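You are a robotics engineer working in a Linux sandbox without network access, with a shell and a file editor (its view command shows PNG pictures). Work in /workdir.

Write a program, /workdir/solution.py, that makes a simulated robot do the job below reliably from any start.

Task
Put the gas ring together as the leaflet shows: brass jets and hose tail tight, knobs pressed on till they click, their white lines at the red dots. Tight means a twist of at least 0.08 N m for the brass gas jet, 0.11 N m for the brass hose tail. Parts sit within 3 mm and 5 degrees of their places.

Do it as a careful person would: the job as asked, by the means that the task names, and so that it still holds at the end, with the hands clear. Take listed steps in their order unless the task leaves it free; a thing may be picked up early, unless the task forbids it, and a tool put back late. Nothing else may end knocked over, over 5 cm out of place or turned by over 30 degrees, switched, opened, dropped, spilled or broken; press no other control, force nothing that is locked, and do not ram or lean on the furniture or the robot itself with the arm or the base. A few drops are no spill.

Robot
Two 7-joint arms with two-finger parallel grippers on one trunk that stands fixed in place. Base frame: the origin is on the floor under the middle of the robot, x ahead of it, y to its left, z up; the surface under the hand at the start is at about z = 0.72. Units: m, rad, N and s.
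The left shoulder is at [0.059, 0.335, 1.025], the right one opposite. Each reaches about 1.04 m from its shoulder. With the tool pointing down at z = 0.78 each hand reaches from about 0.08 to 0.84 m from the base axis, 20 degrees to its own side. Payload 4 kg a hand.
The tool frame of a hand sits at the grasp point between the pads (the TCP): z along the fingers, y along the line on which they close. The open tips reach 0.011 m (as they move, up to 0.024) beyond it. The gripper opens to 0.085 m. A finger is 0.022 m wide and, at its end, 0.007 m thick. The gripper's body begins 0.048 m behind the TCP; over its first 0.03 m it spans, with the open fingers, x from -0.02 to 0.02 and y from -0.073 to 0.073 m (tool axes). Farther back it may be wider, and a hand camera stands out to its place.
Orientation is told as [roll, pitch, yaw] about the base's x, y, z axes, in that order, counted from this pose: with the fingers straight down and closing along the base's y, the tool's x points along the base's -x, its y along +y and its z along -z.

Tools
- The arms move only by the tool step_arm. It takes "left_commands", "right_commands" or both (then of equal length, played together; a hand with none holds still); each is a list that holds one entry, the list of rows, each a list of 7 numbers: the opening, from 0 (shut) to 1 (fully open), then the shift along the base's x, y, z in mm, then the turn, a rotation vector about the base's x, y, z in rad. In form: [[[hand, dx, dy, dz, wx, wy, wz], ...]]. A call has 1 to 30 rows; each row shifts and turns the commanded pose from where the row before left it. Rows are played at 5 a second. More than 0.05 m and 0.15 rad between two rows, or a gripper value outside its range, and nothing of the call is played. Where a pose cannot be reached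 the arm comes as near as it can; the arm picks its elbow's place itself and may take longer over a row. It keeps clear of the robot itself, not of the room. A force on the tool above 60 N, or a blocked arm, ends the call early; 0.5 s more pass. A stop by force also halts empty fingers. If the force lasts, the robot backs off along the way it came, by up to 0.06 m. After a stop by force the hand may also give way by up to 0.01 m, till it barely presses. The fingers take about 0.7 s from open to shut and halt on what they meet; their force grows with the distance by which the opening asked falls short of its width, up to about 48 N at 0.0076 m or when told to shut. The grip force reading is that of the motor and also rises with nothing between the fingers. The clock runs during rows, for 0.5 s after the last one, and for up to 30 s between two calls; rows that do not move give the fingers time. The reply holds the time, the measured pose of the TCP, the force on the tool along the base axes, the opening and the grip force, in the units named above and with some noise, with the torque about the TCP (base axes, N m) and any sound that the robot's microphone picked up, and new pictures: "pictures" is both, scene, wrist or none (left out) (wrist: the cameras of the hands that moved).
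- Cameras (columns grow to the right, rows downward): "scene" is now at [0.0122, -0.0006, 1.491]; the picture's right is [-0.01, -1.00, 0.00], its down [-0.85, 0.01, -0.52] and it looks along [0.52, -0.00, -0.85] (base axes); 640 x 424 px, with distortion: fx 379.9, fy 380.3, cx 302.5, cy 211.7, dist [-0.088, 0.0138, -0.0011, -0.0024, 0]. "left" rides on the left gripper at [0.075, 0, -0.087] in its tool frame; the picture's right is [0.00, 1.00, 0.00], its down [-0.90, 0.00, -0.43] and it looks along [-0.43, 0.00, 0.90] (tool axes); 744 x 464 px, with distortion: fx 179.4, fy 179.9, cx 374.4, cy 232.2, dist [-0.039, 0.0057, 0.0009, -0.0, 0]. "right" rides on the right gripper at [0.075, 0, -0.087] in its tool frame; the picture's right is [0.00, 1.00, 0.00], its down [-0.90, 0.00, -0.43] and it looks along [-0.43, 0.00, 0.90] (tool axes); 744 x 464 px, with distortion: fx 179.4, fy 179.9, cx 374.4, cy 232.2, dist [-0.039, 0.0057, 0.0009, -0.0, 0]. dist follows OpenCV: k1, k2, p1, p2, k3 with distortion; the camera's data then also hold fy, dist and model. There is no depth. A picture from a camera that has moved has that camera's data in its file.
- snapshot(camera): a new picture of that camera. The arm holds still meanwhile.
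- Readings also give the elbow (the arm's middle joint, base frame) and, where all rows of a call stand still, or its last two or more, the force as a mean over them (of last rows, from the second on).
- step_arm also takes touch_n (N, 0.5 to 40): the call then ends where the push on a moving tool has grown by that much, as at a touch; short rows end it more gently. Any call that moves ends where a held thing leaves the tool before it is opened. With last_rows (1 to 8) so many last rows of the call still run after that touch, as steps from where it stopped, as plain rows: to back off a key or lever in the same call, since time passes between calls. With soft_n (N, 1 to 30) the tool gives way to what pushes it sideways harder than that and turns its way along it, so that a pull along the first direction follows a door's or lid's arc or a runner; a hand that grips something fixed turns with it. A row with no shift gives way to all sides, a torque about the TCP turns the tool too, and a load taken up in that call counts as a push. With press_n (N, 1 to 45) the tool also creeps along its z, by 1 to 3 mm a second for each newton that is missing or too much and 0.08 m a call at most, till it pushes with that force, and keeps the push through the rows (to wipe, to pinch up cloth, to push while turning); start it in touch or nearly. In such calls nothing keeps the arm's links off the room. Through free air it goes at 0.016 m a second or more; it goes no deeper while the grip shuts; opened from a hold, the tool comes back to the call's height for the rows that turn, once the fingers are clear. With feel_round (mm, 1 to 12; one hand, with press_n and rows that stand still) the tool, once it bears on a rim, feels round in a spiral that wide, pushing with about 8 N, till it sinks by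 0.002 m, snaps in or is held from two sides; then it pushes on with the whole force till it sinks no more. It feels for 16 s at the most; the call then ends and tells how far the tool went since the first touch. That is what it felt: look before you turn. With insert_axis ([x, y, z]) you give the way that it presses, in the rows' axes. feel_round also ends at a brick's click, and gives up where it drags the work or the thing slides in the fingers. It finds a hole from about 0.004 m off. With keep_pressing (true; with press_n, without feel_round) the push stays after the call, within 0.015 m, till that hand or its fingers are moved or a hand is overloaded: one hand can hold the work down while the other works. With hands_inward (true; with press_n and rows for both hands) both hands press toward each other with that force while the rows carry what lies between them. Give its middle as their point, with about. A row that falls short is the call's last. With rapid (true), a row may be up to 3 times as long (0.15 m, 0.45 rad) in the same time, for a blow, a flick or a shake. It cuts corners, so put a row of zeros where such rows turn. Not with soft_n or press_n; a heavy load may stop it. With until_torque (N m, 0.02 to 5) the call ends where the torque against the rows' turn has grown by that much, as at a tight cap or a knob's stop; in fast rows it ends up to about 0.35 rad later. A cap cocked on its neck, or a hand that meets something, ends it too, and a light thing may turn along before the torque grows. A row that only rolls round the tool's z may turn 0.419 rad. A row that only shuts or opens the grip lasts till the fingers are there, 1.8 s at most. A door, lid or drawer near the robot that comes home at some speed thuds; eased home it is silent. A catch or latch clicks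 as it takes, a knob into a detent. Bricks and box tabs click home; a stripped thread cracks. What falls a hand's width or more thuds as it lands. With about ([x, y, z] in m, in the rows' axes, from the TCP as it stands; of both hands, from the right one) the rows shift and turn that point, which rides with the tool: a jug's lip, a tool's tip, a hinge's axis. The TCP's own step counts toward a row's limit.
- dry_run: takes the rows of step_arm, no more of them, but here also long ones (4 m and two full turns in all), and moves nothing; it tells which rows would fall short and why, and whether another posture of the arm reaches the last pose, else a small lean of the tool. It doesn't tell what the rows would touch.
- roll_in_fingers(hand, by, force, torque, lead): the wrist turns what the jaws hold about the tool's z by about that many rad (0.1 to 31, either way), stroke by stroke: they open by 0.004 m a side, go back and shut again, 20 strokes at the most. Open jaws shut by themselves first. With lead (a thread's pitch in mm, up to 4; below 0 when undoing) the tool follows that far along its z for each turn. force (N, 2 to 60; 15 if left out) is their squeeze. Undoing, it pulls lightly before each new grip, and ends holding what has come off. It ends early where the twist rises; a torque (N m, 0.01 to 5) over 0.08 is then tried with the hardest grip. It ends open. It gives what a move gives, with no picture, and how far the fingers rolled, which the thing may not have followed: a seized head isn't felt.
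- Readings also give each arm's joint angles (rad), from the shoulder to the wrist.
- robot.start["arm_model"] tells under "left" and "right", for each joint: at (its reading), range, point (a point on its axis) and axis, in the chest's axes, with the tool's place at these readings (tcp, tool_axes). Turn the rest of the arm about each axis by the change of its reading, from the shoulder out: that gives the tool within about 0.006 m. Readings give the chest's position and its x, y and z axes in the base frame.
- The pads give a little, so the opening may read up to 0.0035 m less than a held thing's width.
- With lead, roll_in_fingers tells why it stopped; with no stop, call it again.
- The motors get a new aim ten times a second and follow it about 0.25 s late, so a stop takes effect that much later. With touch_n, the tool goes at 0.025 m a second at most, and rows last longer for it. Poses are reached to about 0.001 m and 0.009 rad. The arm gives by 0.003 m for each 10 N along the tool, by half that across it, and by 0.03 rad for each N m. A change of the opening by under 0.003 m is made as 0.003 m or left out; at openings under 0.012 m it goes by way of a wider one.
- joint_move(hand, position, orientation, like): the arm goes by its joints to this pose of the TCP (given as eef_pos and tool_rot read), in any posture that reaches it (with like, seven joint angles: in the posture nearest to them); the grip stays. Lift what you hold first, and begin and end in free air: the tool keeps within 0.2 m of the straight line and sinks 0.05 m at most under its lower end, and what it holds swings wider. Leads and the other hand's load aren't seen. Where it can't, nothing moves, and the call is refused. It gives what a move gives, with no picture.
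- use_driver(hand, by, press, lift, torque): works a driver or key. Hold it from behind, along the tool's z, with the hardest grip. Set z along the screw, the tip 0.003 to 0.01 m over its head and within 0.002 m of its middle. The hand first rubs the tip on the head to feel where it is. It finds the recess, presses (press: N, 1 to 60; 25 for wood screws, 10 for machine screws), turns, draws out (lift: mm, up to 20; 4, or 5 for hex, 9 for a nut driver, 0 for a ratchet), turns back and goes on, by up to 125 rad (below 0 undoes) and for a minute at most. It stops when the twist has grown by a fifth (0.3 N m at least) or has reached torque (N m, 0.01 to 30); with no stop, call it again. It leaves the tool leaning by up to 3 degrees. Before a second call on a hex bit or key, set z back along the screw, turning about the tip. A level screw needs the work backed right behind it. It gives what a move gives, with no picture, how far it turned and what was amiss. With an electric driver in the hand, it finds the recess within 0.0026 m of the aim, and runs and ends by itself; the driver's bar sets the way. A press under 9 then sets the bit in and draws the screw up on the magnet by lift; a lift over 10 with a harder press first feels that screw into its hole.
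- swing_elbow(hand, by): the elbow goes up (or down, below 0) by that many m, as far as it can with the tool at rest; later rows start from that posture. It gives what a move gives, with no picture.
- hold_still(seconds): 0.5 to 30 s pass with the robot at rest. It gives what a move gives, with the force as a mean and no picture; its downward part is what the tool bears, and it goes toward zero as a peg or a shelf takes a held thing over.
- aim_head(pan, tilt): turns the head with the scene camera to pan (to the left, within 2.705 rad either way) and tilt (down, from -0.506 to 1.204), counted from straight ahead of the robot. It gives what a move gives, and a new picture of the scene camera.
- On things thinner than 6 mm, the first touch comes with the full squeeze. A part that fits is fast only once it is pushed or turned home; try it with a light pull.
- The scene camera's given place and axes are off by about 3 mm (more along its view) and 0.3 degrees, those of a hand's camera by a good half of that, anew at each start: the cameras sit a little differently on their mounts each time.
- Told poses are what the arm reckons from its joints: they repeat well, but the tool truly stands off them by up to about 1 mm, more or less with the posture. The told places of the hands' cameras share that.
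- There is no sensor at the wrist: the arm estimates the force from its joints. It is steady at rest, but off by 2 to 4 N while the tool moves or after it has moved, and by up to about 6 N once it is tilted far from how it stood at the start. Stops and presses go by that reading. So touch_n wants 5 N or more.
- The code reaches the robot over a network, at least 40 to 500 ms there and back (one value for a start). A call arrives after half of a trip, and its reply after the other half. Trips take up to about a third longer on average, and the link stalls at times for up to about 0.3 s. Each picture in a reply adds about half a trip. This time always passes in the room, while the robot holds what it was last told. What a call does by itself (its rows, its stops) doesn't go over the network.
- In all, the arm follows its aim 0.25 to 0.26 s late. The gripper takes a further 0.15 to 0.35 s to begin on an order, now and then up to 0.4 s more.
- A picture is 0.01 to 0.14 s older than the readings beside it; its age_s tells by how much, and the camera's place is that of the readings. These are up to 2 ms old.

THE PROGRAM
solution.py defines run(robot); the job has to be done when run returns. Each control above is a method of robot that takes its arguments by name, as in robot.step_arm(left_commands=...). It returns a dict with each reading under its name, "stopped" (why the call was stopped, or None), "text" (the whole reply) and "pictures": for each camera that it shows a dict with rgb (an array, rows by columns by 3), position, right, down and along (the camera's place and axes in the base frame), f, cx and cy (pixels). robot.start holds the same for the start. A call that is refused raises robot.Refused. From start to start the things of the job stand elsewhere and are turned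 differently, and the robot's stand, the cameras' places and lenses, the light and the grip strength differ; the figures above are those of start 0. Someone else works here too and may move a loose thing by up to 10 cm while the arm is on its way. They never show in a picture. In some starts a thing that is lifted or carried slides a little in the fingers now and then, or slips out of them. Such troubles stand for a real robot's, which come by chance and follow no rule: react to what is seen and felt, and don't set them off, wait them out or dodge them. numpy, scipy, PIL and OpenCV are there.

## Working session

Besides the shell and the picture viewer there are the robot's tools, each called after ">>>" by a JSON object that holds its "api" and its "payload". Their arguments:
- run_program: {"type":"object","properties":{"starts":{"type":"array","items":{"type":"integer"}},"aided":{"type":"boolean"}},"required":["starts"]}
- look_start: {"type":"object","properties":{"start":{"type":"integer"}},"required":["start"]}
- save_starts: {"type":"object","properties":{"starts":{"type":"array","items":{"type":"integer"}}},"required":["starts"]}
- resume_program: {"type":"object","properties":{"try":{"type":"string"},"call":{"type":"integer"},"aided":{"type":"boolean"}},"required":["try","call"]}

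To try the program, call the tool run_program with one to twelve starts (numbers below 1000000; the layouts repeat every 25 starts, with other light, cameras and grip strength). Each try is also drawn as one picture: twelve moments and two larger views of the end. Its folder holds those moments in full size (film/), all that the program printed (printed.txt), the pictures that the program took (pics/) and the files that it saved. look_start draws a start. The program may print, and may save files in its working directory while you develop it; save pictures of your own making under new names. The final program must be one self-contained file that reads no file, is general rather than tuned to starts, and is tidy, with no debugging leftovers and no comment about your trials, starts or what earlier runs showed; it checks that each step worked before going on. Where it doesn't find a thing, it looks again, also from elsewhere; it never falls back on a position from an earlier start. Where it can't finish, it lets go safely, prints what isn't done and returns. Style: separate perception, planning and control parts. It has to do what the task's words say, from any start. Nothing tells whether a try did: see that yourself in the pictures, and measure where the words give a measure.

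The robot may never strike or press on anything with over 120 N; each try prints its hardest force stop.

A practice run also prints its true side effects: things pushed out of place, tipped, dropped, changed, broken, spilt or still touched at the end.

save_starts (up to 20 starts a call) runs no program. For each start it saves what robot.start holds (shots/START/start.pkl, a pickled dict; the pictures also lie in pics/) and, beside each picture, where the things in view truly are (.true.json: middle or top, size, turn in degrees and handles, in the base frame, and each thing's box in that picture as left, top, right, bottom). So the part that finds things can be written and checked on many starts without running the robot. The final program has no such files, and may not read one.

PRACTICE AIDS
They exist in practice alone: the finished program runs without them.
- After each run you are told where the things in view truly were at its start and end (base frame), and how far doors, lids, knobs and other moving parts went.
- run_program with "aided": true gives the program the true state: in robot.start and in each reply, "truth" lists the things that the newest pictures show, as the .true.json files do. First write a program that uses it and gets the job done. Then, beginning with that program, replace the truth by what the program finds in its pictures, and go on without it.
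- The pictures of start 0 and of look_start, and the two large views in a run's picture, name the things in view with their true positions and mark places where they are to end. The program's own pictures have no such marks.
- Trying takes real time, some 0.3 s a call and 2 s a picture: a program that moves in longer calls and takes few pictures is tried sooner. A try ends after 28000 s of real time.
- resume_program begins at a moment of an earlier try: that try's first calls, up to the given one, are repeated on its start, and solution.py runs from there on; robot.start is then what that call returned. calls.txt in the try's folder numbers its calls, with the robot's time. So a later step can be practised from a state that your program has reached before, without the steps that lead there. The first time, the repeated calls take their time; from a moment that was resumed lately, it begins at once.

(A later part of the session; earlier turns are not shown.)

```bash
cd /workdir && cat dev/src/b_perception.py
```

```text
# ======================================================================================
# Perception
# ======================================================================================

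CAMERA_AT = np.array([0.075, 0.0, -0.087])
# From relative changes of red, green and blue to changes of brightness, yellowness and redness.
COLOUR_AXES = np.float32([[0.3, 0.5, 0.2], [0.9, 0.9, -1.8], [1.5, -1.5, 0.0]]).T
# How a material differs from what lies around it, in brightness and yellowness.
MATERIAL_CONTRAST = {"brass": (0.0, 1.0), "dark": (-0.6, -0.6), "steel": (0.0, -1.0)}
ANY_MOVE = np.eye(6)
FLAT_MOVE = ANY_MOVE[:, [0, 1, 5]]
GOOD_SCORE, FAIR_SCORE, POOR_SCORE = 0.47, 0.4, 0.33


class View:
    """A picture with the place of its camera. A hand's camera hangs on the tool's reading."""

    def __init__(self, picture, tool=None, opening=0.0, mount=np.zeros(6)):
        self.colour = cv2.GaussianBlur(np.asarray(picture["rgb"], np.float32)[..., :3], (0, 0), 0.7) + 10
        self.focal = np.array([picture["f"], picture.get("fy", picture["f"])])
        self.centre = np.array([picture["cx"], picture["cy"]])
        self.lens = np.array(picture.get("dist", np.zeros(5)), float)
        u, _, vt = np.linalg.svd(np.array([picture["right"], picture["down"], picture["along"]]).T)
        self.pose = Pose(np.array(picture["position"], float), u @ vt)
        self.told_axes, self.tool = self.pose.R, tool
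        self.blind = np.zeros(self.colour.shape[:2], np.uint8)
        if tool is not None:
            self.set_mount(mount)
            for half, corners in hand_pieces(np.clip(opening, 0, 0.085)):
                outline = self.project(tool.world(prism_points(half, corners, 0.01)))
                cv2.fillConvexPoly(self.blind, cv2.convexHull(np.round(outline).astype(np.int32)), 1)
        self.blind[[0, -1]] = self.blind[:, [0, -1]] = 1
        self.blind = cv2.dilate(self.blind, np.ones((7, 7), np.uint8))

    def set_mount(self, mount):
        """Applies a correction of the camera's seat: a shift in tool axes, then a turn."""
        self.pose = Pose(self.tool.world(CAMERA_AT + mount[:3]), self.told_axes @ turn(mount[3:]))

    def project(self, points):
        x, y, z = np.moveaxis(self.pose.local(points), -1, 0)
        z = np.maximum(z, np.sqrt(x * x + y * y) / 3 + 1e-9)
        x, y = x / z, y / z
        k1, k2, p1, p2, k3 = self.lens
        r2 = x * x + y * y
        scale = 1 + r2 * (k1 + r2 * (k2 + r2 * k3)) + 2 * (p1 * y + p2 * x)
        return np.stack([x * scale + p2 * r2, y * scale + p1 * r2], -1) * self.focal + self.centre

    def sees(self, points, terrain=None):
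        """Which points lie in the picture and are hidden neither by the hand nor by the terrain."""
        column, row = np.moveaxis(np.round(self.project(points)).astype(int), -1, 0)
        rows, columns = self.blind.shape
        seen = self.blind[np.clip(row, 0, rows - 1), np.clip(column, 0, columns - 1)] == 0
        return seen if terrain is None else seen & terrain.shows(points, self.pose.p)

    def sample(self, grid):
        """The colours at a two-dimensional array of points."""
        return cv2.remap(self.colour, self.project(grid).astype(np.float32), None, cv2.INTER_LINEAR,
                         borderMode=cv2.BORDER_REPLICATE)

    def pixel_size(self, points):
        return np.linalg.norm(points - self.pose.p, axis=-1) / self.focal[0]


def level_grid(low, high, z, step):
    x, y = np.meshgrid(np.arange(low[0], high[0], step), np.arange(low[1], high[1], step), indexing="ij")
    return np.dstack([x, y, np.full(x.shape, z)])


def peaks(response, spacing, count):
    """Indices of the strongest local maxima above zero."""
    found = np.argwhere((response == ndimage.maximum_filter(response, spacing)) & (response > 0))
    return [tuple(k) for k in sorted(found, key=lambda k: -response[tuple(k)])[:count]]


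# ---------------------------------------------------------------- the stove and its red dots

def red_dots(view, low, high, z, count=6):
    """Small red spots on white that lie on the level z within a rectangle."""
    step = 0.5 * MM if max(np.subtract(high, low)[:2]) < 0.1 else 1.5 * MM
    grid = level_grid(low, high, z, step)
    colour = view.sample(grid)
    red = (colour[..., 0] - colour[..., 1]) / ndimage.gaussian_filter(colour[..., 1], 5 * MM / step)
    spot, around = ndimage.gaussian_filter(red, 1.5 * MM / step), ndimage.gaussian_filter(red, 6 * MM / step)
    dots = []
    for k in peaks((spot - around - 0.04) * view.sees(grid), int(10 * MM / step), count):
        centre = grid[k]
        for _ in range(2):
            patch = level_grid(centre - 8.5 * MM, centre + 8.6 * MM, z, 0.5 * MM)
            distance, rgb = np.linalg.norm(patch - centre, axis=2), view.sample(patch)
            rim = rgb[np.abs(distance - 7.5 * MM) < MM]
            white = np.median(rim, 0)
            weight = rgb[..., 0] / white[0] - rgb[..., 1] / white[1]
            weight = np.clip(weight - 0.3 * weight.max(), 0, None) * (distance < 7 * MM) + 1e-9
            centre = np.tensordot(weight, patch, 2) / weight.sum()
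        plain = white[2] > 0.72 * white[0] and np.percentile(rim[:, 1], 25) > 0.5 * white[1]
        if plain and view.sees(patch[distance < 5 * MM]).all():
            dots.append(centre)
    return dots


def stove_from_dots(left, right):
    yaw = np.arctan2(right[0] - left[0], left[1] - right[1])
    return upright((left + right) / 2 - turn(Z * yaw) @ RED_DOTS.mean(0), yaw)


def find_stove(views, z):
    """The stove's pose from its pair of red dots anywhere on the bench, or None."""
    spacing, poses = np.linalg.norm(RED_DOTS[0] - RED_DOTS[1]), []
    for view in views:
        dots = red_dots(view, view.pose.p - 0.35, view.pose.p + 0.35, z, 12)
        poses += [stove_from_dots(a, b) for a, b in itertools.permutations(dots, 2)
                  if a[1] - b[1] > spacing / 2 and abs(np.linalg.norm(a - b) - spacing) < 0.006]
    if not poses:
        return None
    return max(poses, key=lambda pose: sum(np.linalg.norm(pose.p - other.p) < 0.015 for other in poses))


def dot_near(view, place, reach=0.012):
    dots = red_dots(view, place - reach, place + reach, place[2], 1)
    return dots[0] if dots else None


def dots_in(views, stove, terrain):
    """Where the two red dots are in the views that ought to show them well; None for one that isn't there."""
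    ring = np.array([heading(angle) for angle in np.arange(8) * np.pi / 4]) * 0.008
    return [[dot_near(view, place) for view in views
             if view.sees(place + ring, terrain).all() and view.pixel_size(place) < 1.3 * MM]
            for place in stove.world(RED_DOTS)]


def dots_in_place(views, stove, terrain):
    """Whether the red dots are where they belong, as far as the views show them."""
    return all(not dots or any(dot is not None and np.linalg.norm(dot - place) < 2 * MM for dot in dots)
               for dots, place in zip(dots_in(views, stove, terrain), stove.world(RED_DOTS)))


def measure_stove(views, stove):
    """The stove's pose from a close view of each of its dots, or None."""
    dots = [dot_near(view, place, 0.02) for view, place in zip(views, stove.world(RED_DOTS))]
    if len(dots) < 2 or any(dot is None for dot in dots):
        return None
    stove = stove_from_dots(*dots)
    return stove if np.abs(stove.world(RED_DOTS) - dots).max() < 1.5 * MM else None


def calibrate(views, stove):
    """A hand camera's seat, and the stove's pose as that arm sees it, from views of the dots."""
    places = stove.world(RED_DOTS)
    sightings = [(view, k, dot_near(view, places[k])) for view in views for k in (0, 1)]
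    sightings = [(view, k, view.project(dot)) for view, k, dot in sightings if dot is not None]
    if len(sightings) < 6:
        return None

    def dots_of(x):
        return upright(stove.p + x[6:9] * MM, stove.yaw + x[9] * 0.01)

    def misses(x):
        for view in views:
            view.set_mount(x[:6] * MM)
        dots = dots_of(x).world(RED_DOTS)
        pixels = [(view.project(dots[k]) - pixel) / 0.2 for view, k, pixel in sightings]
        return np.concatenate(pixels + [x[:3] / 1.2, x[3:6] / 2])

    solution = least_squares(misses, np.zeros(10), loss="soft_l1").x
    misses(solution)
    return solution[:6] * MM, dots_of(solution)


# ---------------------------------------------------------------- outlines

def outline(shape, pose, view, terrain):
    """The edge samples that a view shows: points, outward normals, and which bound the silhouette."""
    rays = pose.local(view.pose.p) - shape.edge
    front_a, front_b = (shape.normal_a * rays).sum(1) > 0, (shape.normal_b * rays).sum(1) > 0
    k = np.flatnonzero((front_a != front_b) | (front_a & shape.sharp))
    rays, outward = unit(rays[k]), unit(shape.normal_a[k] + shape.normal_b[k])
    normals = unit(np.cross(shape.along[k], rays))
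    normals *= np.sign((normals * outward).sum(1))[:, None]
    start = (shape.edge[k] + 0.5 * MM * outward)[:, None]
    along_ray = np.linspace(MM, 2 * shape.size, 24)[:, None] * rays[:, None]
    points = pose.world(shape.edge[k])
    shown = ~shape.contains(start + along_ray).any(1) & view.sees(points, terrain)
    outer = (front_a != front_b)[k] & ~shape.contains(start - along_ray).any(1)
    return points[shown], normals[shown] @ pose.R.T, outer[shown]


def edge_profiles(shape, pose, view, terrain, span):
    """How likely the picture has the shape's edge at each offset across each outline sample."""
    points, normals, outer = outline(shape, pose, view, terrain)
    if len(points) < 4:
        return None
    pixel = view.pixel_size(points)
    offsets = np.maximum(1.6 * span, 3 * pixel)[:, None] * np.linspace(-1, 1, 25)
    colour = view.sample(points[:, None] + offsets[..., None] * normals[:, None])
    colour = (colour / colour.mean(1, keepdims=True)) @ COLOUR_AXES
    slope = (colour[:, 2:] - colour[:, :-2]) * (pixel / (offsets[:, 2] - offsets[:, 0]))[:, None, None]
    if shape.material in MATERIAL_CONTRAST:
        wrong_way = (slope[..., :2] * MATERIAL_CONTRAST[shape.material] > 0) & outer[:, None, None]
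        slope[..., :2] *= np.where(wrong_way, 0.35, 1)
    strength = np.linalg.norm(slope, axis=2) + 1e-6
    likely = (strength / strength.max(1, keepdims=True)) ** 4 * strength / (strength + 0.05)
    return points, normals, outer, pixel, offsets[:, 1:-1], likely


def fit(shape, pose, views, terrain=None, moves=ANY_MOVE, spans=(6, 3, 1.5, 1)):
    """Moves the shape till its outlines lie on the edges in all views. Spans are search widths in mm."""
    score = 0.0
    for span in np.array(spans) * MM:
        found = [p for p in (edge_profiles(shape, pose, view, terrain, span) for view in views) if p]
        if not found:
            return Body(shape, pose, 0.0)
        points, normals, outer, pixel, offsets, likely = map(np.concatenate, zip(*found))
        middle = pose.world(shape.middle)
        effect = np.hstack([normals, np.cross(points - middle, normals) / shape.size]) @ moves
        trust = np.where(outer, 1, 0.5) * (MM / pixel) ** 2
        step = np.zeros(moves.shape[1])
        for narrowing in (1, 0.8, 0.6, 0.5):
            width = np.maximum(span * narrowing, 0.7 * pixel)[:, None]
            pull = likely * np.exp(-0.5 * ((offsets - (effect @ step)[:, None]) / width) ** 2) + 1e-12
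            wanted, weight = (pull * offsets).sum(1) / pull.sum(1), trust * pull.max(1)
            normal = effect.T @ (effect * weight[:, None]) + 0.002 * weight.sum() * np.eye(len(step))
            step = np.linalg.solve(normal, effect.T @ (weight * wanted))
        step = moves @ step
        pose = pose.turned(step[3:] / shape.size, middle).shifted(step[:3])
        counted = np.where(outer, 1, 0.3)
        score = (counted * pull.max(1)).sum() / (counted.sum() + 10)
    return Body(shape, pose, score)


def best_views(shape, pose, views, terrain, count):
    """The views that show most of a shape from nearest."""
    points = pose.world(shape.sparse[::len(shape.sparse) // 40])
    worth = [view.sees(points, terrain).mean() ** 2 / view.pixel_size(pose.p) for view in views]
    return [views[k] for k in np.argsort(worth)[::-1][:count] if worth[k] > 0.1 * max(worth)]


def line_turn(pose, views):
    """How far the knob's white line is turned from the pose's x axis, from its course over the knob's top."""
    along, across = np.meshgrid(np.linspace(4, 12, 12) * MM, np.linspace(-3.5, 3.5, 29) * MM, indexing="ij")
    grid = pose.world(np.dstack([along, across, np.full(along.shape, 20.3 * MM)]))
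    slopes, trust = [0.0], [1e-6]
    for view in views:
        if view.sees(grid).all() and unit(view.pose.p - grid[0, 0]) @ pose.z > 0.6:
            brightness = view.sample(grid).mean(2)
            dark, white = np.percentile(brightness, (20, 100), axis=1)[..., None]
            weight = np.clip(brightness - (0.65 * dark + 0.35 * white), 1e-6, None)
            slopes.append(np.polyfit(along[:, 0], np.average(across, 1, weight), 1)[0])
            trust.append((MM / view.pixel_size(pose.p)) ** 4)
    return np.average(slopes, weights=trust)


def with_spin(shape, pose, views):
    """The pose turned about its axis so that the knob's white line or the support's arms match."""
    if shape is KNOB:
        marks, sign = np.linspace((0.004, 0, 0.0202), (0.013, 0, 0.0196), 10), 1
    elif shape is SUPPORT:
        marks, sign = np.concatenate([np.linspace(*box, 8) for box in shape.boxes]), -1
    else:
        return pose
    angles = np.arange(0, shape.repeat, np.radians(1))
    grid = pose.world(np.array([marks @ turn(Z * angle).T for angle in angles]))
    total, weight = np.zeros(len(angles)), np.full(len(angles), 1e-9)
    for view in views:
        brightness = np.log(view.sample(grid).mean(2))
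        shown = view.sees(grid) / view.pixel_size(pose.p) ** 2
        total += (shown * (brightness - np.median(brightness, 0))).sum(1)
        weight += shown.sum(1)
    match = sign * total / weight
    match -= ndimage.gaussian_filter1d(match, 25, mode="wrap")
    match = ndimage.gaussian_filter1d(match, 4 if shape is KNOB else 2, mode="wrap")
    pose = pose @ upright(np.zeros(3), angles[match.argmax()])
    return pose @ upright(np.zeros(3), line_turn(pose, views)) if shape is KNOB else pose


def footing(body, terrain):
    """1 for a part at rest on the terrain; less where it is sunk in, or would fall or rock lower."""
    bulk = body.pose.world(body.shape.bulk)
    rocked = [body.pose.turned(heading(k * np.pi / 4) * tilt, bulk) for k in range(8) for tilt in (0, 0.12, 0.25)]
    points = np.array([pose.world(body.shape.sparse) for pose in rocked])
    heights = points[..., 2] - terrain.height(points)
    return np.exp(-max(heights.min(1).max() - 1.5 * MM, 0) / 0.008) * (heights[0] > -3 * MM).mean()


def measure(shape, pose, all_views, terrain, level=None):
    """Fits a shape finely. It is taken to stand plumb, on the terrain or a level, if that fits nearly as well."""
    views = best_views(shape, pose, all_views, terrain, 6)
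    body = fit(shape, with_spin(shape, pose, views), views, terrain, spans=(4, 2, 1, 1))
    if level is None:
        body.score *= footing(body, terrain)
    if abs(body.pose.z[2]) > np.cos(np.radians(16)):
        plumb = body.pose.turned(swing(body.pose.z, Z * np.sign(body.pose.z[2])), body.middle)
        plumb = terrain.rest(shape, plumb) if level is None else plumb.shifted(Z * (level - plumb.p[2]))
        flat = fit(shape, plumb, views, terrain, FLAT_MOVE, spans=(3, 1.5, 1))
        if flat.score > body.score - 0.08:
            body = flat
    return Body(shape, with_spin(shape, body.pose, views), body.score, views)


def confirm(body, view, terrain):
    """The body measured anew with one more close view, or None if that view doesn't show it there."""
    shape = body.shape
    seen = fit(shape, body.pose, [view], terrain, FLAT_MOVE, spans=(4, 2, 1, 1))
    if seen.score < FAIR_SCORE or np.linalg.norm(seen.middle - body.middle) > 0.004:
        return None
    views = body.views + [view]
    if abs(body.pose.z[2]) > 0.9999:
        return Body(shape, with_spin(shape, seen.pose, views), seen.score, views)
    return measure(shape, body.pose, views, terrain)


# ---------------------------------------------------------------- finding parts

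def contrast_map(views, grid, terrain):
    """Brightness and yellowness on a level, against the surroundings, averaged over the views."""
    total, weight = np.zeros(grid.shape[:2] + (2,)), np.full(grid.shape[:2], 1e-9)
    for view in views:
        pixel = view.pixel_size(grid)
        shown = view.sees(grid) & (pixel < 2.6 * MM) & (terrain.height(grid) < grid[..., 2])
        shown[shown] = terrain.shows(grid[shown], view.pose.p)
        if shown.sum() < 100:
            continue
        colour = np.log(view.sample(grid)) @ COLOUR_AXES[:, :2]
        plain = shown.astype(np.float32)
        for _ in range(2):
            around = cv2.blur(colour * plain[..., None], (55, 55)) / (cv2.blur(plain, (55, 55))[..., None] + 1e-6)
            plain = (shown / (1 + ((colour - around) ** 2).sum(2) / 0.1)).astype(np.float32)
        share = shown / (pixel / MM) ** 3
        total += share[..., None] * np.clip(colour - around, -1, 1)
        weight += share
    return total / (weight[..., None] + 0.02)


def likely_places(shape, contrast, grid):
    """How well and where the shape's ground plan matches the contrast of its material."""
    step = grid[1, 0, 0] - grid[0, 0, 0]
    reach = int((shape.radius + 0.012) / step)
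    radius = np.hypot(*np.mgrid[-reach:reach + 1, -reach:reach + 1]) * step
    hole = shape.section[:, 0].min() if shape.radius > 1.5 * shape.height or shape is SUPPORT else 0
    inside = (radius >= hole) & (radius <= shape.radius)
    outside = ~inside & (radius < shape.radius + 0.012) & (radius > hole - 0.012)
    kernel = inside / inside.sum() - outside / outside.sum()
    response = cv2.filter2D(contrast @ MATERIAL_CONTRAST[shape.material], -1, kernel)
    return [(response[k], grid[k]) for k in peaks(response - 0.03, int(0.018 / step), 25)]


def likely_stances(shape):
    """Ways in which a part may stand: upright, propped up, lying or upside down."""
    tilts = [(0, 1), (8 if shape is SUPPORT else 25, 6)]
    if shape.height > shape.radius:
        tilts.append((100 if shape is TAIL else 85, 12))
    if shape not in (LARGE_CROWN, SMALL_CROWN):
        tilts.append((180, 1))
    return [turn(heading(2 * np.pi * k / count) * np.radians(tilt)) for tilt, count in tilts for k in range(count)]


def recognise(shape, place, views, terrain):
    """The best pose of a shape with its bulk near `place`, from all stances."""
    near = best_views(shape, terrain.rest(shape, upright(place)), views, terrain, 3)
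    trials, distinct = [], []
    for spans in [(8, 4), (4, 2)] if shape.height > shape.radius else [(7, 3)]:
        for R in likely_stances(shape):
            pose = with_spin(shape, terrain.rest(shape, Pose(place - R @ shape.bulk, R)), near)
            trials.append(fit(shape, pose, near, terrain, spans=spans))
        trials.sort(key=lambda body: -body.score)
        place = trials[0].pose.world(shape.bulk)
    for body in trials:
        if all(np.linalg.norm(body.pose.z - other.z) > 0.3 or np.linalg.norm(body.pose.p - other.p) > 0.006
               for other in distinct):
            distinct.append(body.pose)
    return max((measure(shape, pose, views, terrain) for pose in distinct[:6]), key=lambda body: body.score)


def overlap(body, place, radius):
    return np.linalg.norm((body.middle - place)[:2]) < body.shape.radius + radius - 0.008


def find_parts(shapes, views, bench, grids):
    """Those of the listed shapes that the views show on the grids, beside the known parts; the large ones first."""
    terrain, found = bench.terrain(), []
    maps = [(contrast_map(views, grid, terrain), grid) for grid in grids]
    for shape in sorted(set(shapes), key=lambda shape: -shape.size):
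        missing = shapes.count(shape)
        known = bench.loose + [body for body in bench.fitted if body.shape is shape]
        places = sorted((spot for layer in maps for spot in likely_places(shape, *layer)), key=lambda spot: -spot[0])
        places = [place for _, place in places if not any(overlap(body, place, 0.005) for body in known + found)]
        trials = [recognise(shape, place, views, terrain) for place in places[:missing + 3]]
        for body in sorted(trials, key=lambda body: -body.score):
            if missing and body.score > FAIR_SCORE and not any(overlap(b, body.middle, shape.radius) for b in known + found):
                found.append(body)
                missing -= 1
        terrain = Terrain(terrain, [body for body in found if body.shape is shape])
    return found


def search_grids(bench, centre, reach):
    """Levels just over the board and over the stove's top, as far as they lie within reach of a place."""
    corner = BOARD.boxes[0, 1]
    bench_box = bench.board.p + [(-corner[0] - TABLE_FRONT_MARGIN, -TABLE_HALF_WIDTH, 0),
                                 (corner[0] + 0.12, TABLE_HALF_WIDTH, 0)]
    stove_box = bench.stove.p + STOVE_CASE.boxes[0] * (1, 1, 0)
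    grids = []
    for low, high in (bench_box, stove_box):
        low, high, z = np.maximum(low, centre - reach), np.minimum(high, centre + reach), low[2] + 0.01
        if min((high - low)[:2]) > 0.03:
            grids.append(level_grid(low, high, z, 2 * MM))
    return grids


def find_board(views, bench):
    terrain = Terrain(bench.table_z, stove_bodies(bench.stove))
    body = fit(BOARD, bench.board, views, terrain, FLAT_MOVE, spans=(12, 6, 3, 2))
    return body.pose if body.score > 0.3 else bench.board


def find_leaflet(views, bench):
    """The leaflet's pose, from where its paper begins on the wood behind the board; or None."""
    step, half_width = 3 * MM, LEAFLET.boxes[0, 1, 1]
    grid = level_grid(bench.board.p + (0.12, -0.5, 0), bench.board.p + (0.45, 0.5, 0), bench.table_z + MM, step)
    paper = -contrast_map(views, grid, bench.terrain())[..., 1]
    offsets = np.dstack(np.mgrid[-55:56, -80:81]) * step
    matches = []
    for yaw in np.radians(np.arange(-30, 31, 1.5)):
        depth, across = np.moveaxis(offsets @ turn(Z * yaw)[:2, :2], -1, 0)
        outside = np.maximum(-depth, np.abs(across) - half_width)
        kernel = -np.sign(outside) * (np.abs(outside) < 0.015) * (depth < 0.05)
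        response = cv2.filter2D(paper, -1, kernel / np.abs(kernel).sum(), borderType=cv2.BORDER_CONSTANT)
        matches.append((response.max(), grid.reshape(-1, 3)[response.argmax()], yaw))
    strength, place, yaw = max(matches, key=lambda match: match[0])
    return upright(place, yaw) @ Pose(np.zeros(3), turn(Y * LEAFLET_LEAN)) if strength > 0.05 else None
```

```bash
cd /workdir && cat dev/src/c_planning.py
```

```text
# ======================================================================================
# Planning
# ======================================================================================

ROW_SHIFT, ROW_TURN = 0.04, 0.14
BACK_OFF = 0.06
TRAVEL_GAP = 0.02
SHORT_DROP = 0.0045
MAX_TOOL_TILT = np.radians(63)
MAX_SEATING_LEAN = np.radians(39)
SPIN_STEP = np.radians(15)
PARKING_JOINTS = np.array([0, 0.16, 0, 1.9, 0, 1.07, 1.45])
# The widest round part of each shape: its diameter and the heights between which it lies, in mm.
GRIP_BANDS = {JET: (19, 0, 13.5), TAIL: (22, 0, 12.5), KNOB: (33, 0, 16), THROAT: (45.6, 30, 33),
              LARGE_CROWN: (60, 0, 12), SMALL_CROWN: (47, 0, 12), LARGE_CAP: (58, 6, 12.5), SMALL_CAP: (45, 6, 12.5)}
LYING_TILT = {JET: np.radians(90), TAIL: np.radians(106), KNOB: np.radians(92), THROAT: np.radians(80)}


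# ---------------------------------------------------------------- the arms

class Chain:
    """The joints and links of one arm."""

    def __init__(self, model, chest):
        self.rest, self.range = np.array(model["at"]), np.array(model["range"])
        self.points, self.axes = chest.world(np.array(model["point"])), np.array(model["axis"]) @ chest.R.T
        self.tool = chest @ Pose(np.array(model["tcp"]), np.array(model["tool_axes"]).T)
        self.shoulder = self.points[1]
        self.upper, self.fore, self.hand = np.linalg.norm(np.diff([*self.points[1::2], self.tool.p], axis=0), axis=1)

    def forward(self, joints):
        """A point and the axis of each joint, and the tool's pose."""
        frame, points, axes = upright(np.zeros(3)), [], []
        for point, axis, angle in zip(self.points, self.axes, joints - self.rest):
            points.append(frame.world(point))
            axes.append(frame.R @ axis)
            R = turn(axis * angle)
            frame = frame @ Pose(point - R @ point, R)
        return np.array(points), np.array(axes), frame @ self.tool

    def span(self, p, R):
        """How far the wrist is from the shoulder with the tool at these poses."""
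        return np.linalg.norm(p - self.hand * R[..., 2] - self.shoulder, axis=-1)

    def strain(self, p, R):
        """A cost for holding the tool at each of these poses, elbow up; infinite where the arm can't."""
        z, span = R[..., 2], self.span(p, R)
        way = unit(p - self.hand * z - self.shoulder)
        slope = np.arccos(np.clip((self.fore ** 2 + span ** 2 - self.upper ** 2) / (2 * self.fore * span), -1, 1))
        forearm = np.cos(slope)[..., None] * way - np.sin(slope)[..., None] * unit(Z - way * way[..., 2:])
        hinge = unit(np.cross(z, forearm))
        bend, roll, tilt = np.arccos(np.clip([(forearm * z).sum(-1), (hinge * R[..., 1]).sum(-1), -z[..., 2]], -1, 1))
        across = -p[..., 1] * np.sign(self.shoulder[1])
        excess = [(span - 0.675) / 0.035, (0.42 - span) / 0.08, (0.65 - bend) / 0.25, (roll - 2.4) / 0.4, tilt / 0.6,
                  (across - 0.08) / 0.12]
        able = (span > 0.32) & (span < 0.715) & (bend > 0.3) & (bend < 1.95) & (tilt < MAX_TOOL_TILT)
        return np.where(able, (np.clip(excess, 0, None) ** 2).sum(0) + 0.03 * roll ** 2, np.inf)


def parking_pose(side, bench_y):
    """Where a hand waits while the other one works."""
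    sign = SIDES[side]
    return Pose(np.array([0.4, sign * 0.34 + bench_y / 2, 0.98]), turn(Z * sign * np.radians(100)) @ TOOL_DOWN)


@dataclass(eq=False)
class Posture:
    """An arm as it stands, or as it would stand after some rows. It keeps `reserve` rad from its limits."""
    chain: Chain
    joints: np.ndarray
    tool: Pose
    wall_y: float
    other_hand: np.ndarray
    reserve: float

    def room(self, points, tool):
        """How much room is to spare toward the wall, the robot's trunk and the waiting hand."""
        forearm_and_hand = np.array([(points[3] + points[5]) / 2, points[5], tool.p])
        return np.array([self.wall_y - 0.075 - points[3:, 1].max(), points[4:, 0].min() - 0.16,
                         np.linalg.norm((forearm_and_hand - self.other_hand)[:, :2], axis=1).min() - 0.2])

    def after(self, rows):
        """Follows the rows with the least joint motion, as the arm does; None where it can't."""
        joints, (low, high) = self.joints, self.chain.range.T + [[self.reserve], [-self.reserve]]
        low[3] += 0.13
        low, high = np.minimum(low, joints - 0.02), np.maximum(high, joints + 0.02)
        least_bend = min(0.1 + self.reserve, 0.9 * abs(joints[5]))
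        least_room = np.minimum(0.1 * self.reserve, self.room(*self.chain.forward(joints)[::2]) - 0.003)
        for pose in rows + rows[-1:]:
            points, axes, tool = self.chain.forward(joints)
            jacobian = np.vstack([np.cross(axes, tool.p - points).T, axes.T])
            miss = np.concatenate([pose.p - tool.p, turn_of(pose.R @ tool.R.T)])
            step = jacobian.T @ np.linalg.solve(jacobian @ jacobian.T + 1e-7 * np.eye(6), miss)
            joints = joints + step
            within_range = (joints > low).all() and (joints < high).all()
            regular = np.abs(step).max() < 0.8 - self.reserve and abs(joints[5]) > least_bend
            if not (within_range and regular and (self.room(points, tool) > least_room).all()):
                return None
        return replace(self, joints=joints, tool=rows[-1])


# ---------------------------------------------------------------- routes

def between(start, end, step=ROW_SHIFT, long_way=False):
    """Rows from one pose to another: the tool's z swings the shortest way while the tool rolls round it."""
    lean = swing(start.z, end.z)
    roll = Pose(start.p, (turn(lean) @ start.R).T @ end.R).yaw
    roll -= long_way * np.copysign(2 * np.pi, roll)
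    count = int(max(np.linalg.norm(end.p - start.p) / step, np.hypot(np.linalg.norm(lean), roll) / ROW_TURN)) + 1
    return [Pose(start.p + share * (end.p - start.p), turn(lean * share) @ start.R @ turn(Z * roll * share))
            for share in np.arange(1, count + 1) / count]


def backed_off(tool, by=BACK_OFF):
    return tool.shifted(-by * tool.z)


def moving_points(load=None):
    """Points of the hand, open or shut, and of a body that it holds (posed in the tool's frame)."""
    points = [hand_points(0)[0][::3], hand_points(85)[0][::3], hand_points(85)[1]]
    return np.concatenate(points + ([load.pose.world(load.shape.sparse)] if load else []))


def lifted_clear(tool, points, terrain):
    return tool.shifted(Z * max(TRAVEL_GAP - terrain.gap(tool.world(points), TRAVEL_GAP), 0))


def route(posture, goal, terrain, load=None):
    """Rows to a goal that pass just high enough over everything, and the posture there; or None."""
    points, start = moving_points(load), posture.tool
    for long_way in (False, True):
        way = [start] + between(start, goal, long_way=long_way)
        height = max(pose.p[2] + TRAVEL_GAP - terrain.gap(pose.world(points), TRAVEL_GAP) for pose in way)
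        way = [pose.shifted(Z * max(height - pose.p[2], 0)) for pose in way]
        rise = between(start, way[0]) if height > start.p[2] else []
        sink = between(way[-1], goal) if height > goal.p[2] else []
        rows = rise + way[1:] + sink
        end = posture.after(rows)
        if end:
            return rows, end
    return None


def reach_in(posture, tool, terrain):
    """The posture after a route to behind a tool pose and the way in along the fingers; or None."""
    way = route(posture, backed_off(tool), terrain)
    return way and way[1].after(between(backed_off(tool), tool))


def viewpoint(chain, point, offset, yaw, terrain, lean=0.0, aside=0.0):
    """The tool pose that has a point at an offset in its frame, leaning outward as far as reach needs."""
    outward = turn(Z * aside) @ unit((point - chain.shoulder) * (1, 1, 0))
    for angle in np.arange(lean, np.radians(50), np.radians(3)):
        R = turn(np.cross(outward, Z) * angle) @ turn(Z * yaw) @ TOOL_DOWN
        pose = lifted_clear(Pose(point - R @ offset, R), moving_points(), terrain)
        if chain.span(pose.p, pose.R) < 0.7:
            break
    return pose


def viewpoints(posture, point, offsets, terrain):
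    """Poses for looking at a point from several offsets, with the hand turned as little as may be."""
    present = Pose(posture.tool.p, posture.tool.R @ TOOL_DOWN).yaw
    for change in sorted(np.radians(np.arange(-150, 181, 30)), key=abs):
        poses = [viewpoint(posture.chain, point, offset, present + change, terrain) for offset in offsets]
        poses.sort(key=lambda pose: np.linalg.norm(pose.p - posture.tool.p))
        way = (None, posture)
        for pose in poses:
            way = way and route(way[1], pose, terrain)
        if way:
            return poses
    return []


# ---------------------------------------------------------------- grips

def pinch(tips, R, width):
    """The tool's pose with the middle of its fingertips at a point."""
    return Pose(tips - tip_reach(width) * R[:, 2], R)


def grips_across(width, low, high):
    """Grips across a round part, leaning about the closing line: (tool, lean, cost)."""
    line = np.linspace(low, high, 25)[:, None] * Z
    leans = {sign * lean for lean in (0, 10, 19, 28, 38, 45, 53, 61, 76, 90, 106, 122, 135, 150, 165) for sign in (1, -1)}
    for lean, depth, aside in itertools.product(np.radians(sorted(leans | {180})), (0, 1.5, 3, 4.5, 6.5, 9),
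                                                (-6, -3, 0, 3, 6)):
        R = turn(Y * lean) @ TOOL_DOWN
        tool = pinch(line.mean(0) + R @ (aside, 0, depth) * MM, R, width)
        x, _, z = tool.local(line).T
        covered = ((np.abs(x) < 0.0095) & (z < tip_reach(width) - MM)).mean() * (high - low)
        short = 1 - min(covered / min(high - low, 0.009), 1)
        if short < 0.6:
            yield tool, abs(lean), 3 * short + 0.03 * abs(aside) + 0.25 * np.exp(-depth / 3)


def grips_on_wall():
    """The drip ring is too wide for the hand: it is taken by its sloping wall."""
    for roll in (np.pi / 2, -np.pi / 2):
        yield pinch(np.array([44.3, 0, 10]) * MM, turn(Y * np.radians(38)) @ turn(Z * roll) @ TOOL_DOWN, 0.006), 0, 0


def grips_on_arm():
    """The pan support is taken by one of its arms."""
    for lean, roll in itertools.product(np.radians([0, 10, -10, 19, -19, 28, -28, 38, -38]), (0, np.pi)):
        R = turn(Y * lean) @ turn(Z * roll) @ TOOL_DOWN
        yield pinch(np.array([50, 0, 61]) * MM + 0.011 * R[:, 2], R, 0.006), abs(lean), 0


class Grips:
    """All the ways to hold a shape: kinds of grip, each at a number of spins round the shape's axis."""

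    def __init__(self, shape):
        self.spins = np.arange(0, 2 * np.pi - 0.01, np.pi / 2 if shape is SUPPORT else SPIN_STEP)
        self.brush = 0.0
        if shape is DISH:
            kinds, self.width, self.opening, self.release = grips_on_wall(), 0.006, 0.0145, 0.0125
            self.brush = 0.005
        elif shape is SUPPORT:
            kinds, self.width, self.opening, self.release = grips_on_arm(), 0.006, 0.022, 0.016
        else:
            self.width, low, high = np.array(GRIP_BANDS[shape]) * MM
            kinds, self.opening, self.release = grips_across(self.width, low, high), self.width + 0.013, self.width + 0.009
        self.tools, leans, costs = zip(*kinds)
        self.leans, self.own_costs = np.array(leans), np.array(costs)[:, None]
        spun = np.array([turn(Z * spin) for spin in self.spins])
        self.p = np.array([spun @ tool.p for tool in self.tools])
        self.R = np.array([spun @ tool.R for tool in self.tools])

    def tool(self, kind, spin):
        """The tool's pose in the shape's frame."""
        return Pose(self.p[kind, spin], self.R[kind, spin])

    def costs(self, pose, chain, terrain, kinds, opening):
        """What each grip of these kinds costs at this pose; infinite without reach or room for the hand."""
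        p, R = pose.world(self.p), pose.R @ self.R
        cost = np.where(kinds[:, None], chain.strain(p, R), np.inf)
        shut, (spread, hand) = hand_points(round(self.width / MM))[0], hand_points(round(opening / MM))
        for points, margin, least, plenty in ((shut[shut[:, 2] > shut[:, 2].max() - 0.007], 0, 0.0007, 0.003),
                                              (hand, 0.006, 0.003, 0.012), (spread, 0.003, 0.0007, 0.002)):
            k = np.isfinite(cost)
            gap = terrain.gap(p[k][:, None] + points @ R[k].transpose(0, 2, 1), margin)
            cost[k] += np.where(gap + self.brush > least, np.clip((plenty - gap) / plenty, 0, 2) ** 2 * 1.5, np.inf)
        return cost


grips_of = functools.cache(Grips)


def cheapest(costs):
    """The indices of the finite costs, lowest first."""
    finite = np.flatnonzero(np.isfinite(costs))
    return zip(*np.unravel_index(finite[np.argsort(costs.flat[finite])], costs.shape))


# ---------------------------------------------------------------- moving parts

@dataclass(eq=False)
class Move:
    """An arm takes a part with the tool at `hold` in the part's frame, and sets it down at `goal`."""
    side: str
    hold: Pose
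    goal: Pose
    to_seat: bool


def free_spots(shape, bench, terrain):
    """Level places with room round them, on the stove's top or on the board; the handiest first."""
    corner = BOARD.boxes[0, 1]
    spots = level_grid(bench.board.p - corner, bench.board.p + corner, 0, 0.01).reshape(-1, 3)
    level = spots[:, 2] = terrain.height(spots)
    ring = np.array([heading(angle) for angle in np.radians(np.arange(0, 360, 30))]) * (shape.size + 0.006)
    usable = np.minimum(np.abs(level - bench.board.p[2]), np.abs(level - bench.stove.p[2])) < MM
    usable &= (terrain.height(spots[:, None] + ring).min(1) > level - MM)
    usable &= terrain.height(spots, shape.size + 0.006) < level + MM
    crowding = sum(terrain.height(spots, shape.size + room) - level for room in (0.02, 0.04))
    cost = np.where(usable, 2 * crowding + np.linalg.norm(spots - bench.stove.world(-0.07 * X), axis=1), np.inf)
    chosen = []
    for k in cheapest(cost):
        if len(chosen) < 5 and all(np.linalg.norm(spots[k] - spot) > 0.06 for spot in chosen):
            chosen.append(spots[k])
    return chosen


def held_above(goal, load, terrain):
    """The tool's pose with its load straight over a goal and clear of everything."""
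    return lifted_clear(goal @ load.pose.inverse(), moving_points(load), terrain)


def can_carry(posture, load, goal, terrain):
    """Whether the arm, just having gripped, can take its load to the goal and draw back."""
    lifted = lifted_clear(posture.tool, moving_points(load), terrain)
    above, tool = held_above(goal, load, terrain), goal @ load.pose.inverse()
    posture = posture.after(between(posture.tool, lifted))
    way = posture and route(posture, above, terrain, load)
    return bool(way and way[1].after(between(above, tool) + between(tool, backed_off(tool))))


def first_move(shape, pose, goals, seat, postures, terrain):
    """The cheapest move to the first of the goals for which one grip suits both ends; or None."""
    grips, sides, reached = grips_of(shape), list(postures), {}
    every_kind = np.ones(len(grips.leans), bool)
    picks = [grips.costs(pose, postures[side].chain, terrain, every_kind, grips.opening) for side in sides]
    for goal in goals:
        kinds = grips.leans < MAX_SEATING_LEAN if goal is seat else every_kind
        places = [grips.costs(goal, postures[side].chain, terrain, kinds & np.isfinite(pick).any(1), grips.release)
                  for side, pick in zip(sides, picks)]
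        costs = (grips.own_costs + picks)[..., None] + np.array(places)[:, :, None]
        if goal is seat and shape is KNOB:
            costs[..., ~np.eye(len(grips.spins), dtype=bool)] = np.inf
        tried = set()
        for arm, kind, spin, end_spin in cheapest(costs):
            hold = grips.tool(kind, spin)
            key = (arm, hold.R.round(2).tobytes())
            if key not in reached:
                reached[key] = reach_in(postures[sides[arm]], pose @ hold, terrain)
            if reached[key] and (key, end_spin) not in tried and len(tried) < 30:
                tried.add((key, end_spin))
                end = goal @ upright(np.zeros(3), grips.spins[end_spin] - grips.spins[spin])
                if can_carry(reached[key], Body(shape, hold.inverse()), end, terrain):
                    return Move(sides[arm], hold, end, goal is seat)
    return None


def plan_move(body, seat, postures, bench):
    """The next move of a part, or None: to its seat if one grip suits both ends; else upright to a free
    spot; else lying to a free spot, turned so that it can be stood up from there."""
    shape, terrain = body.shape, bench.terrain(without=body)
    spots = free_spots(shape, bench, terrain)
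    if body.pose.tilt < 0.3:
        spots = [spot for spot in spots if np.linalg.norm(spot - body.pose.p) > 0.03]
    standing = [seat] + [upright(spot + Z * drop) for drop in (0, SHORT_DROP) for spot in spots]

    def lying():
        for spot, way in itertools.product(spots if shape in LYING_TILT else [], np.radians([180, 140, 220, 100, 260])):
            R = turn(np.cross(Z, heading(way)) * LYING_TILT[shape])
            pose = terrain.rest(shape, Pose(spot - R @ shape.middle, R))
            if first_move(shape, pose, standing, seat, postures, terrain):
                yield pose

    return first_move(shape, body.pose, itertools.chain(standing, lying()), seat, postures, terrain)


# ---------------------------------------------------------------- screwing and pressing

@dataclass(eq=False)
class Stroke:
    """An arm holds a threaded part with the tool at `start` and turns it clockwise by `angle`."""
    side: str
    start: Pose
    angle: float


def arc(start, centre, angle, sink=0.0):
    """Rows that turn the tool round the vertical through a centre while it sinks."""
    count = int(abs(angle) / ROW_TURN) + 1
    return [start.turned(Z * angle * share, centre).shifted(-Z * sink * share) for share in np.arange(1, count + 1) / count]


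def plan_stroke(shape, seat, postures, terrain):
    """The longest easy stroke round a seat. Far out the tool leans, and sweeps a cone; or None."""
    grips, sides, lengths = grips_of(shape), list(postures), (3, 4, 6, 8, 10, 12)
    costs = np.array([grips.own_costs + grips.costs(seat, postures[side].chain, terrain, grips.leans < MAX_SEATING_LEAN,
                                                    grips.opening) for side in sides])
    costs = np.array([np.max([np.roll(costs, k, 2) for k in range(length + 1)], 0) + 8 / length for length in lengths])
    for length, arm, kind, spin in itertools.islice(cheapest(costs), 200):
        start, angle = seat @ grips.tool(kind, spin), lengths[length] * SPIN_STEP
        posture = reach_in(postures[sides[arm]], start, terrain)
        if posture and posture.after(arc(start, seat.p, -angle)):
            return Stroke(sides[arm], start, angle)
    return None


def plan_press(point, posture, terrain):
    """The tool's pose with its shut fingertips straight down on a point; or None."""
    tools = [pinch(point, turn(Z * yaw) @ TOOL_DOWN, 0) for yaw in np.arange(0, 2 * np.pi, SPIN_STEP)]
    costs = np.array([posture.chain.strain(tool.p, tool.R) + 0.3 * np.linalg.norm(turn_of(tool.R @ posture.tool.R.T))
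                      for tool in tools])
    return next((tools[k] for k, in cheapest(costs) if reach_in(posture, tools[k], terrain)), None)
```

```bash
cd /workdir && cat dev/src/d_control.py
```

```text
# ======================================================================================
# Control
# ======================================================================================

FULL_OPENING = 0.085
MAX_ROWS = 30
PLANNING_RESERVE, MOVING_RESERVE = 0.2, 0.06
SEAT_TOLERANCE, LOWEST_LANDING = 2 * MM, 8 * MM
THREAD_PITCH = 1 * MM
SPARE_TURNS = 1.5
PROBING_STEPS, PROBING_STEP = 6, np.radians(5.5)
PRESSING_FORCES = (25, 35, 45)


class Hindered(Exception):
    """A move didn't go as planned."""


class Arm:
    """One arm. Every move starts from the tool's measured pose, so errors don't add up."""

    def __init__(self, robot, side):
        self.robot, self.side, start = robot, side, robot.start
        self.chain = Chain(start["arm_model"][side], Pose(np.array(start["chest position"]), np.array(start["chest axes"]).T))
        self.mount, self.bias = np.zeros(6), np.zeros(3)
        self.partner, self.parking, self.wall_y = None, parking_pose(side, 0), np.inf
        self.load, self.sounds = None, ""
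        self.read(start)
        self.asked = self.opening

    def read(self, reply):
        self.reply = reply
        place, angles, self.joints, self.force, self.torque, self.opening, self.squeeze = (
            np.array(reply[f"{self.side}_{name}"]) for name in
            ("eef_pos", "tool_rot", "joint angles", "contact_force", "torque", "opening", "finger_force"))
        self.tool = Pose(place - self.bias, Rotation.from_euler("xyz", angles).as_matrix() @ TOOL_DOWN)
        self.sounds += str(reply.get("heard") or "")

    def call(self, control, **arguments):
        try:
            reply = control(**arguments)
        except self.robot.Refused as refusal:
            raise Hindered(f"the robot refused a move ({refusal})") from refusal
        self.read(reply)
        self.partner.read(reply)

    def posture(self, reserve=PLANNING_RESERVE):
        return Posture(self.chain, self.joints, self.tool, self.wall_y, self.partner.parking.p, reserve)

    def view(self):
        return View(self.reply["pictures"][self.side], self.tool, float(self.opening), self.mount)

    # ------------------------------------------------------------ moving

    def play(self, poses, still=0, look=False, **options):
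        """Plays a row for each pose, then some still ones. Returns why it was stopped, or None."""
        hand = float(np.clip(self.asked / FULL_OPENING, 0, 1))
        poses = poses and between(self.tool, poses[0]) + poses[1:]
        rows = [[hand, *((b.p - a.p) / MM).tolist(), *turn_of(b.R @ a.R.T).tolist()]
                for a, b in zip([self.tool] + poses, poses)] + [[hand] + [0.0] * 6] * still
        for first in range(0, len(rows), MAX_ROWS):
            if look and first + MAX_ROWS >= len(rows):
                options["pictures"] = "wrist"
            self.call(self.robot.step_arm, **{f"{self.side}_commands": [rows[first:first + MAX_ROWS]]}, **options)
            if self.reply["stopped"]:
                break
        return self.reply["stopped"]

    def move(self, poses, look=False):
        """Plays rows through free air."""
        stopped = self.play(poses, still=2 * look, look=look)
        if stopped or np.linalg.norm(self.tool.p - poses[-1].p) > 0.015:
            raise Hindered(stopped or "the arm fell short")

    def travel(self, goal, terrain, opening=None, look=False):
        """Goes to a pose over everything that stands on the bench; returns the view from there if asked."""
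        way = route(self.posture(MOVING_RESERVE), goal, terrain, self.load)
        if not way:
            self.park(terrain)
            way = route(self.posture(MOVING_RESERVE), goal, terrain, self.load)
        if not way:
            raise Hindered("the arm has no way there")
        self.asked = self.asked if opening is None else opening
        self.move(way[0], look)
        return self.view() if look else None

    def park(self, terrain):
        """Goes to the parking pose. The last of it is by the joints, which sets the elbow up and unwinds the wrist."""
        way = route(self.posture(MOVING_RESERVE), self.parking, terrain, self.load)
        if way:
            self.move(way[0])
        else:
            self.play([self.tool.shifted(Z * (self.parking.p[2] - self.tool.p[2]))])
        if not way or np.abs(self.joints - PARKING_JOINTS).max() > 0.6:
            angles = Rotation.from_matrix(self.parking.R @ TOOL_DOWN).as_euler("xyz")
            self.call(self.robot.joint_move, hand=self.side, position=self.parking.p.tolist(),
                      orientation=angles.tolist(), like=PARKING_JOINTS.tolist())

    def feel_toward(self, goal, step, force):
        """Goes straight toward a pose till it touches something. Returns how much of the way is left."""
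        for _ in range(3):
            before = self.force
            stopped = self.play(between(self.tool, goal, step), touch_n=force)
            if not stopped or np.linalg.norm(self.force - before) > 0.6 * force or self.load and not self.holds(self.load.shape):
                break
        return np.linalg.norm(goal.p - self.tool.p)

    def reach(self, tool):
        """Slides the open fingers in along their length; the short second leg takes out the first one's error."""
        if self.feel_toward(backed_off(tool, 0.01), 0.01, 9) > 0.004 or self.feel_toward(tool, 0.004, 8) > 0.002:
            raise Hindered("the fingers met something on their way in")

    # ------------------------------------------------------------ gripping

    def grip(self, opening):
        self.asked = opening
        self.play([], still=1)

    def holds(self, shape):
        return self.squeeze > 12 and -0.004 < self.opening - grips_of(shape).width < 0.004

    def take(self, body, hold):
        """Grips a body with the tool at `hold` in the body's frame."""
        tool = body.pose @ hold
        self.reach(tool)
        self.grip(0)
        if not self.holds(body.shape):
            raise Hindered("the fingers didn't close on the part")
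        miss = tool.inverse() @ self.tool
        along_pads = Pose(miss.p * (1, 0, 1), turn(turn_of(miss.R) * Y))
        self.load = Body(body.shape, (hold @ along_pads).inverse())
        self.sounds = self.partner.sounds = ""

    def draw_out(self, terrain):
        """Lifts the load gently out of whatever it stands in, so that it can't drag that along."""
        depth = -terrain.gap((self.tool @ self.load.pose).world(self.load.shape.sparse), 0.003)
        if depth > 2 * MM and self.feel_toward(self.tool.shifted(Z * (depth + 0.006)), 0.004, 10) > 0.004:
            raise Hindered("the part is caught")

    def deliver(self, goal, terrain, into_seat=False):
        """Carries the load to a goal and lowers it till it bears. Tells whether it may be let go there.

        A part that lands too high on its seat is felt round till it sinks in."""
        shape, tool = self.load.shape, goal @ self.load.pose.inverse()
        first_contact = max(-terrain.gap(goal.world(shape.sparse), 0.003), 0)
        steps = (lambda: self.draw_out(terrain),
                 lambda: self.travel(held_above(goal, self.load, terrain), terrain),
                 lambda: self.feel_toward(tool.shifted(Z * (first_contact + 0.004)), 0.01, 8),
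                 lambda: self.feel_toward(tool.shifted(-Z * LOWEST_LANDING), 0.002, 5))
        try:
            for step in steps:
                if not self.holds(shape):
                    return False
                step()
            if self.holds(shape) and into_seat and self.tool.p[2] - tool.p[2] > SEAT_TOLERANCE:
                verdict = self.play([], still=2, press_n=8, feel_round=3, insert_axis=[0, 0, -1])
                if "sank" in (verdict or ""):
                    return self.holds(shape)
        except Hindered:
            return False
        lowest, highest = (1.5 * MM - LOWEST_LANDING, SEAT_TOLERANCE) if into_seat else (-0.02, 0.02)
        return self.holds(shape) and lowest < self.tool.p[2] - tool.p[2] < highest

    def let_go(self, opening):
        self.grip(opening)
        self.load = None
        self.play(between(self.tool, backed_off(self.tool)))

    def get_free(self):
        """After a hindrance: sets down what is held just where it is, and draws back."""
        if self.load and self.holds(self.load.shape):
            self.feel_toward(self.tool.shifted(-Z * 0.15), 0.005, 6)
        self.let_go(self.opening + 0.008 if self.squeeze > 12 else self.asked)

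    # ------------------------------------------------------------ fastening

    def twist_round(self, centre):
        return (self.torque + np.cross(self.tool.p - centre, self.force))[2]

    def resistance(self, centre, opening):
        """Turns what is gripped in short steps, then opens. Returns the twist that it withstood.

        The twist comes and goes as the pads slip over the part's facets, and the reading drifts as the
        arm moves; so the higher readings are compared with the one after the fingers have opened."""
        turning = []
        for _ in range(PROBING_STEPS):
            self.play(arc(self.tool, centre, -PROBING_STEP))
            turning.append(self.twist_round(centre))
        self.grip(opening)
        return np.mean(sorted(turning)[PROBING_STEPS // 2:]) - self.twist_round(centre)

    def screw(self, shape, stroke, centre, depth, twist):
        """Screws a part down by a depth, and on till it withstands a twist. Tells whether it did."""
        opening, per_turn = grips_of(shape).release, 2 * np.pi / stroke.angle
        free_strokes = round(per_turn * depth / THREAD_PITCH)
        self.reach(stroke.start)
        for count in range(free_strokes + int(per_turn * SPARE_TURNS)):
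            probing = count >= free_strokes
            self.grip(0)
            if not self.holds(shape):
                break
            self.play(arc(self.tool, centre, probing * PROBING_STEPS * PROBING_STEP - stroke.angle, sink=0.002))
            if not probing:
                self.grip(opening)
            elif self.resistance(centre, opening) > twist:
                return True
            self.move(arc(stroke.start.turned(-Z * stroke.angle, centre), centre, stroke.angle))
        return False

    def heard_click(self):
        return "snap" in self.sounds or "click" in self.sounds

    def press(self, top):
        """Pushes down on a part's top with the shut fingertips, harder and harder. Tells whether it clicked."""
        self.feel_toward(top.shifted(Z * 0.004), 0.01, 9)
        self.feel_toward(top.shifted(-Z * 0.004), 0.002, 5)
        for force in PRESSING_FORCES:
            self.play([], still=8, press_n=force)
            if self.heard_click():
                return True
        self.play([self.tool.shifted(-Z * 0.004)], still=4)
        return self.heard_click()
```

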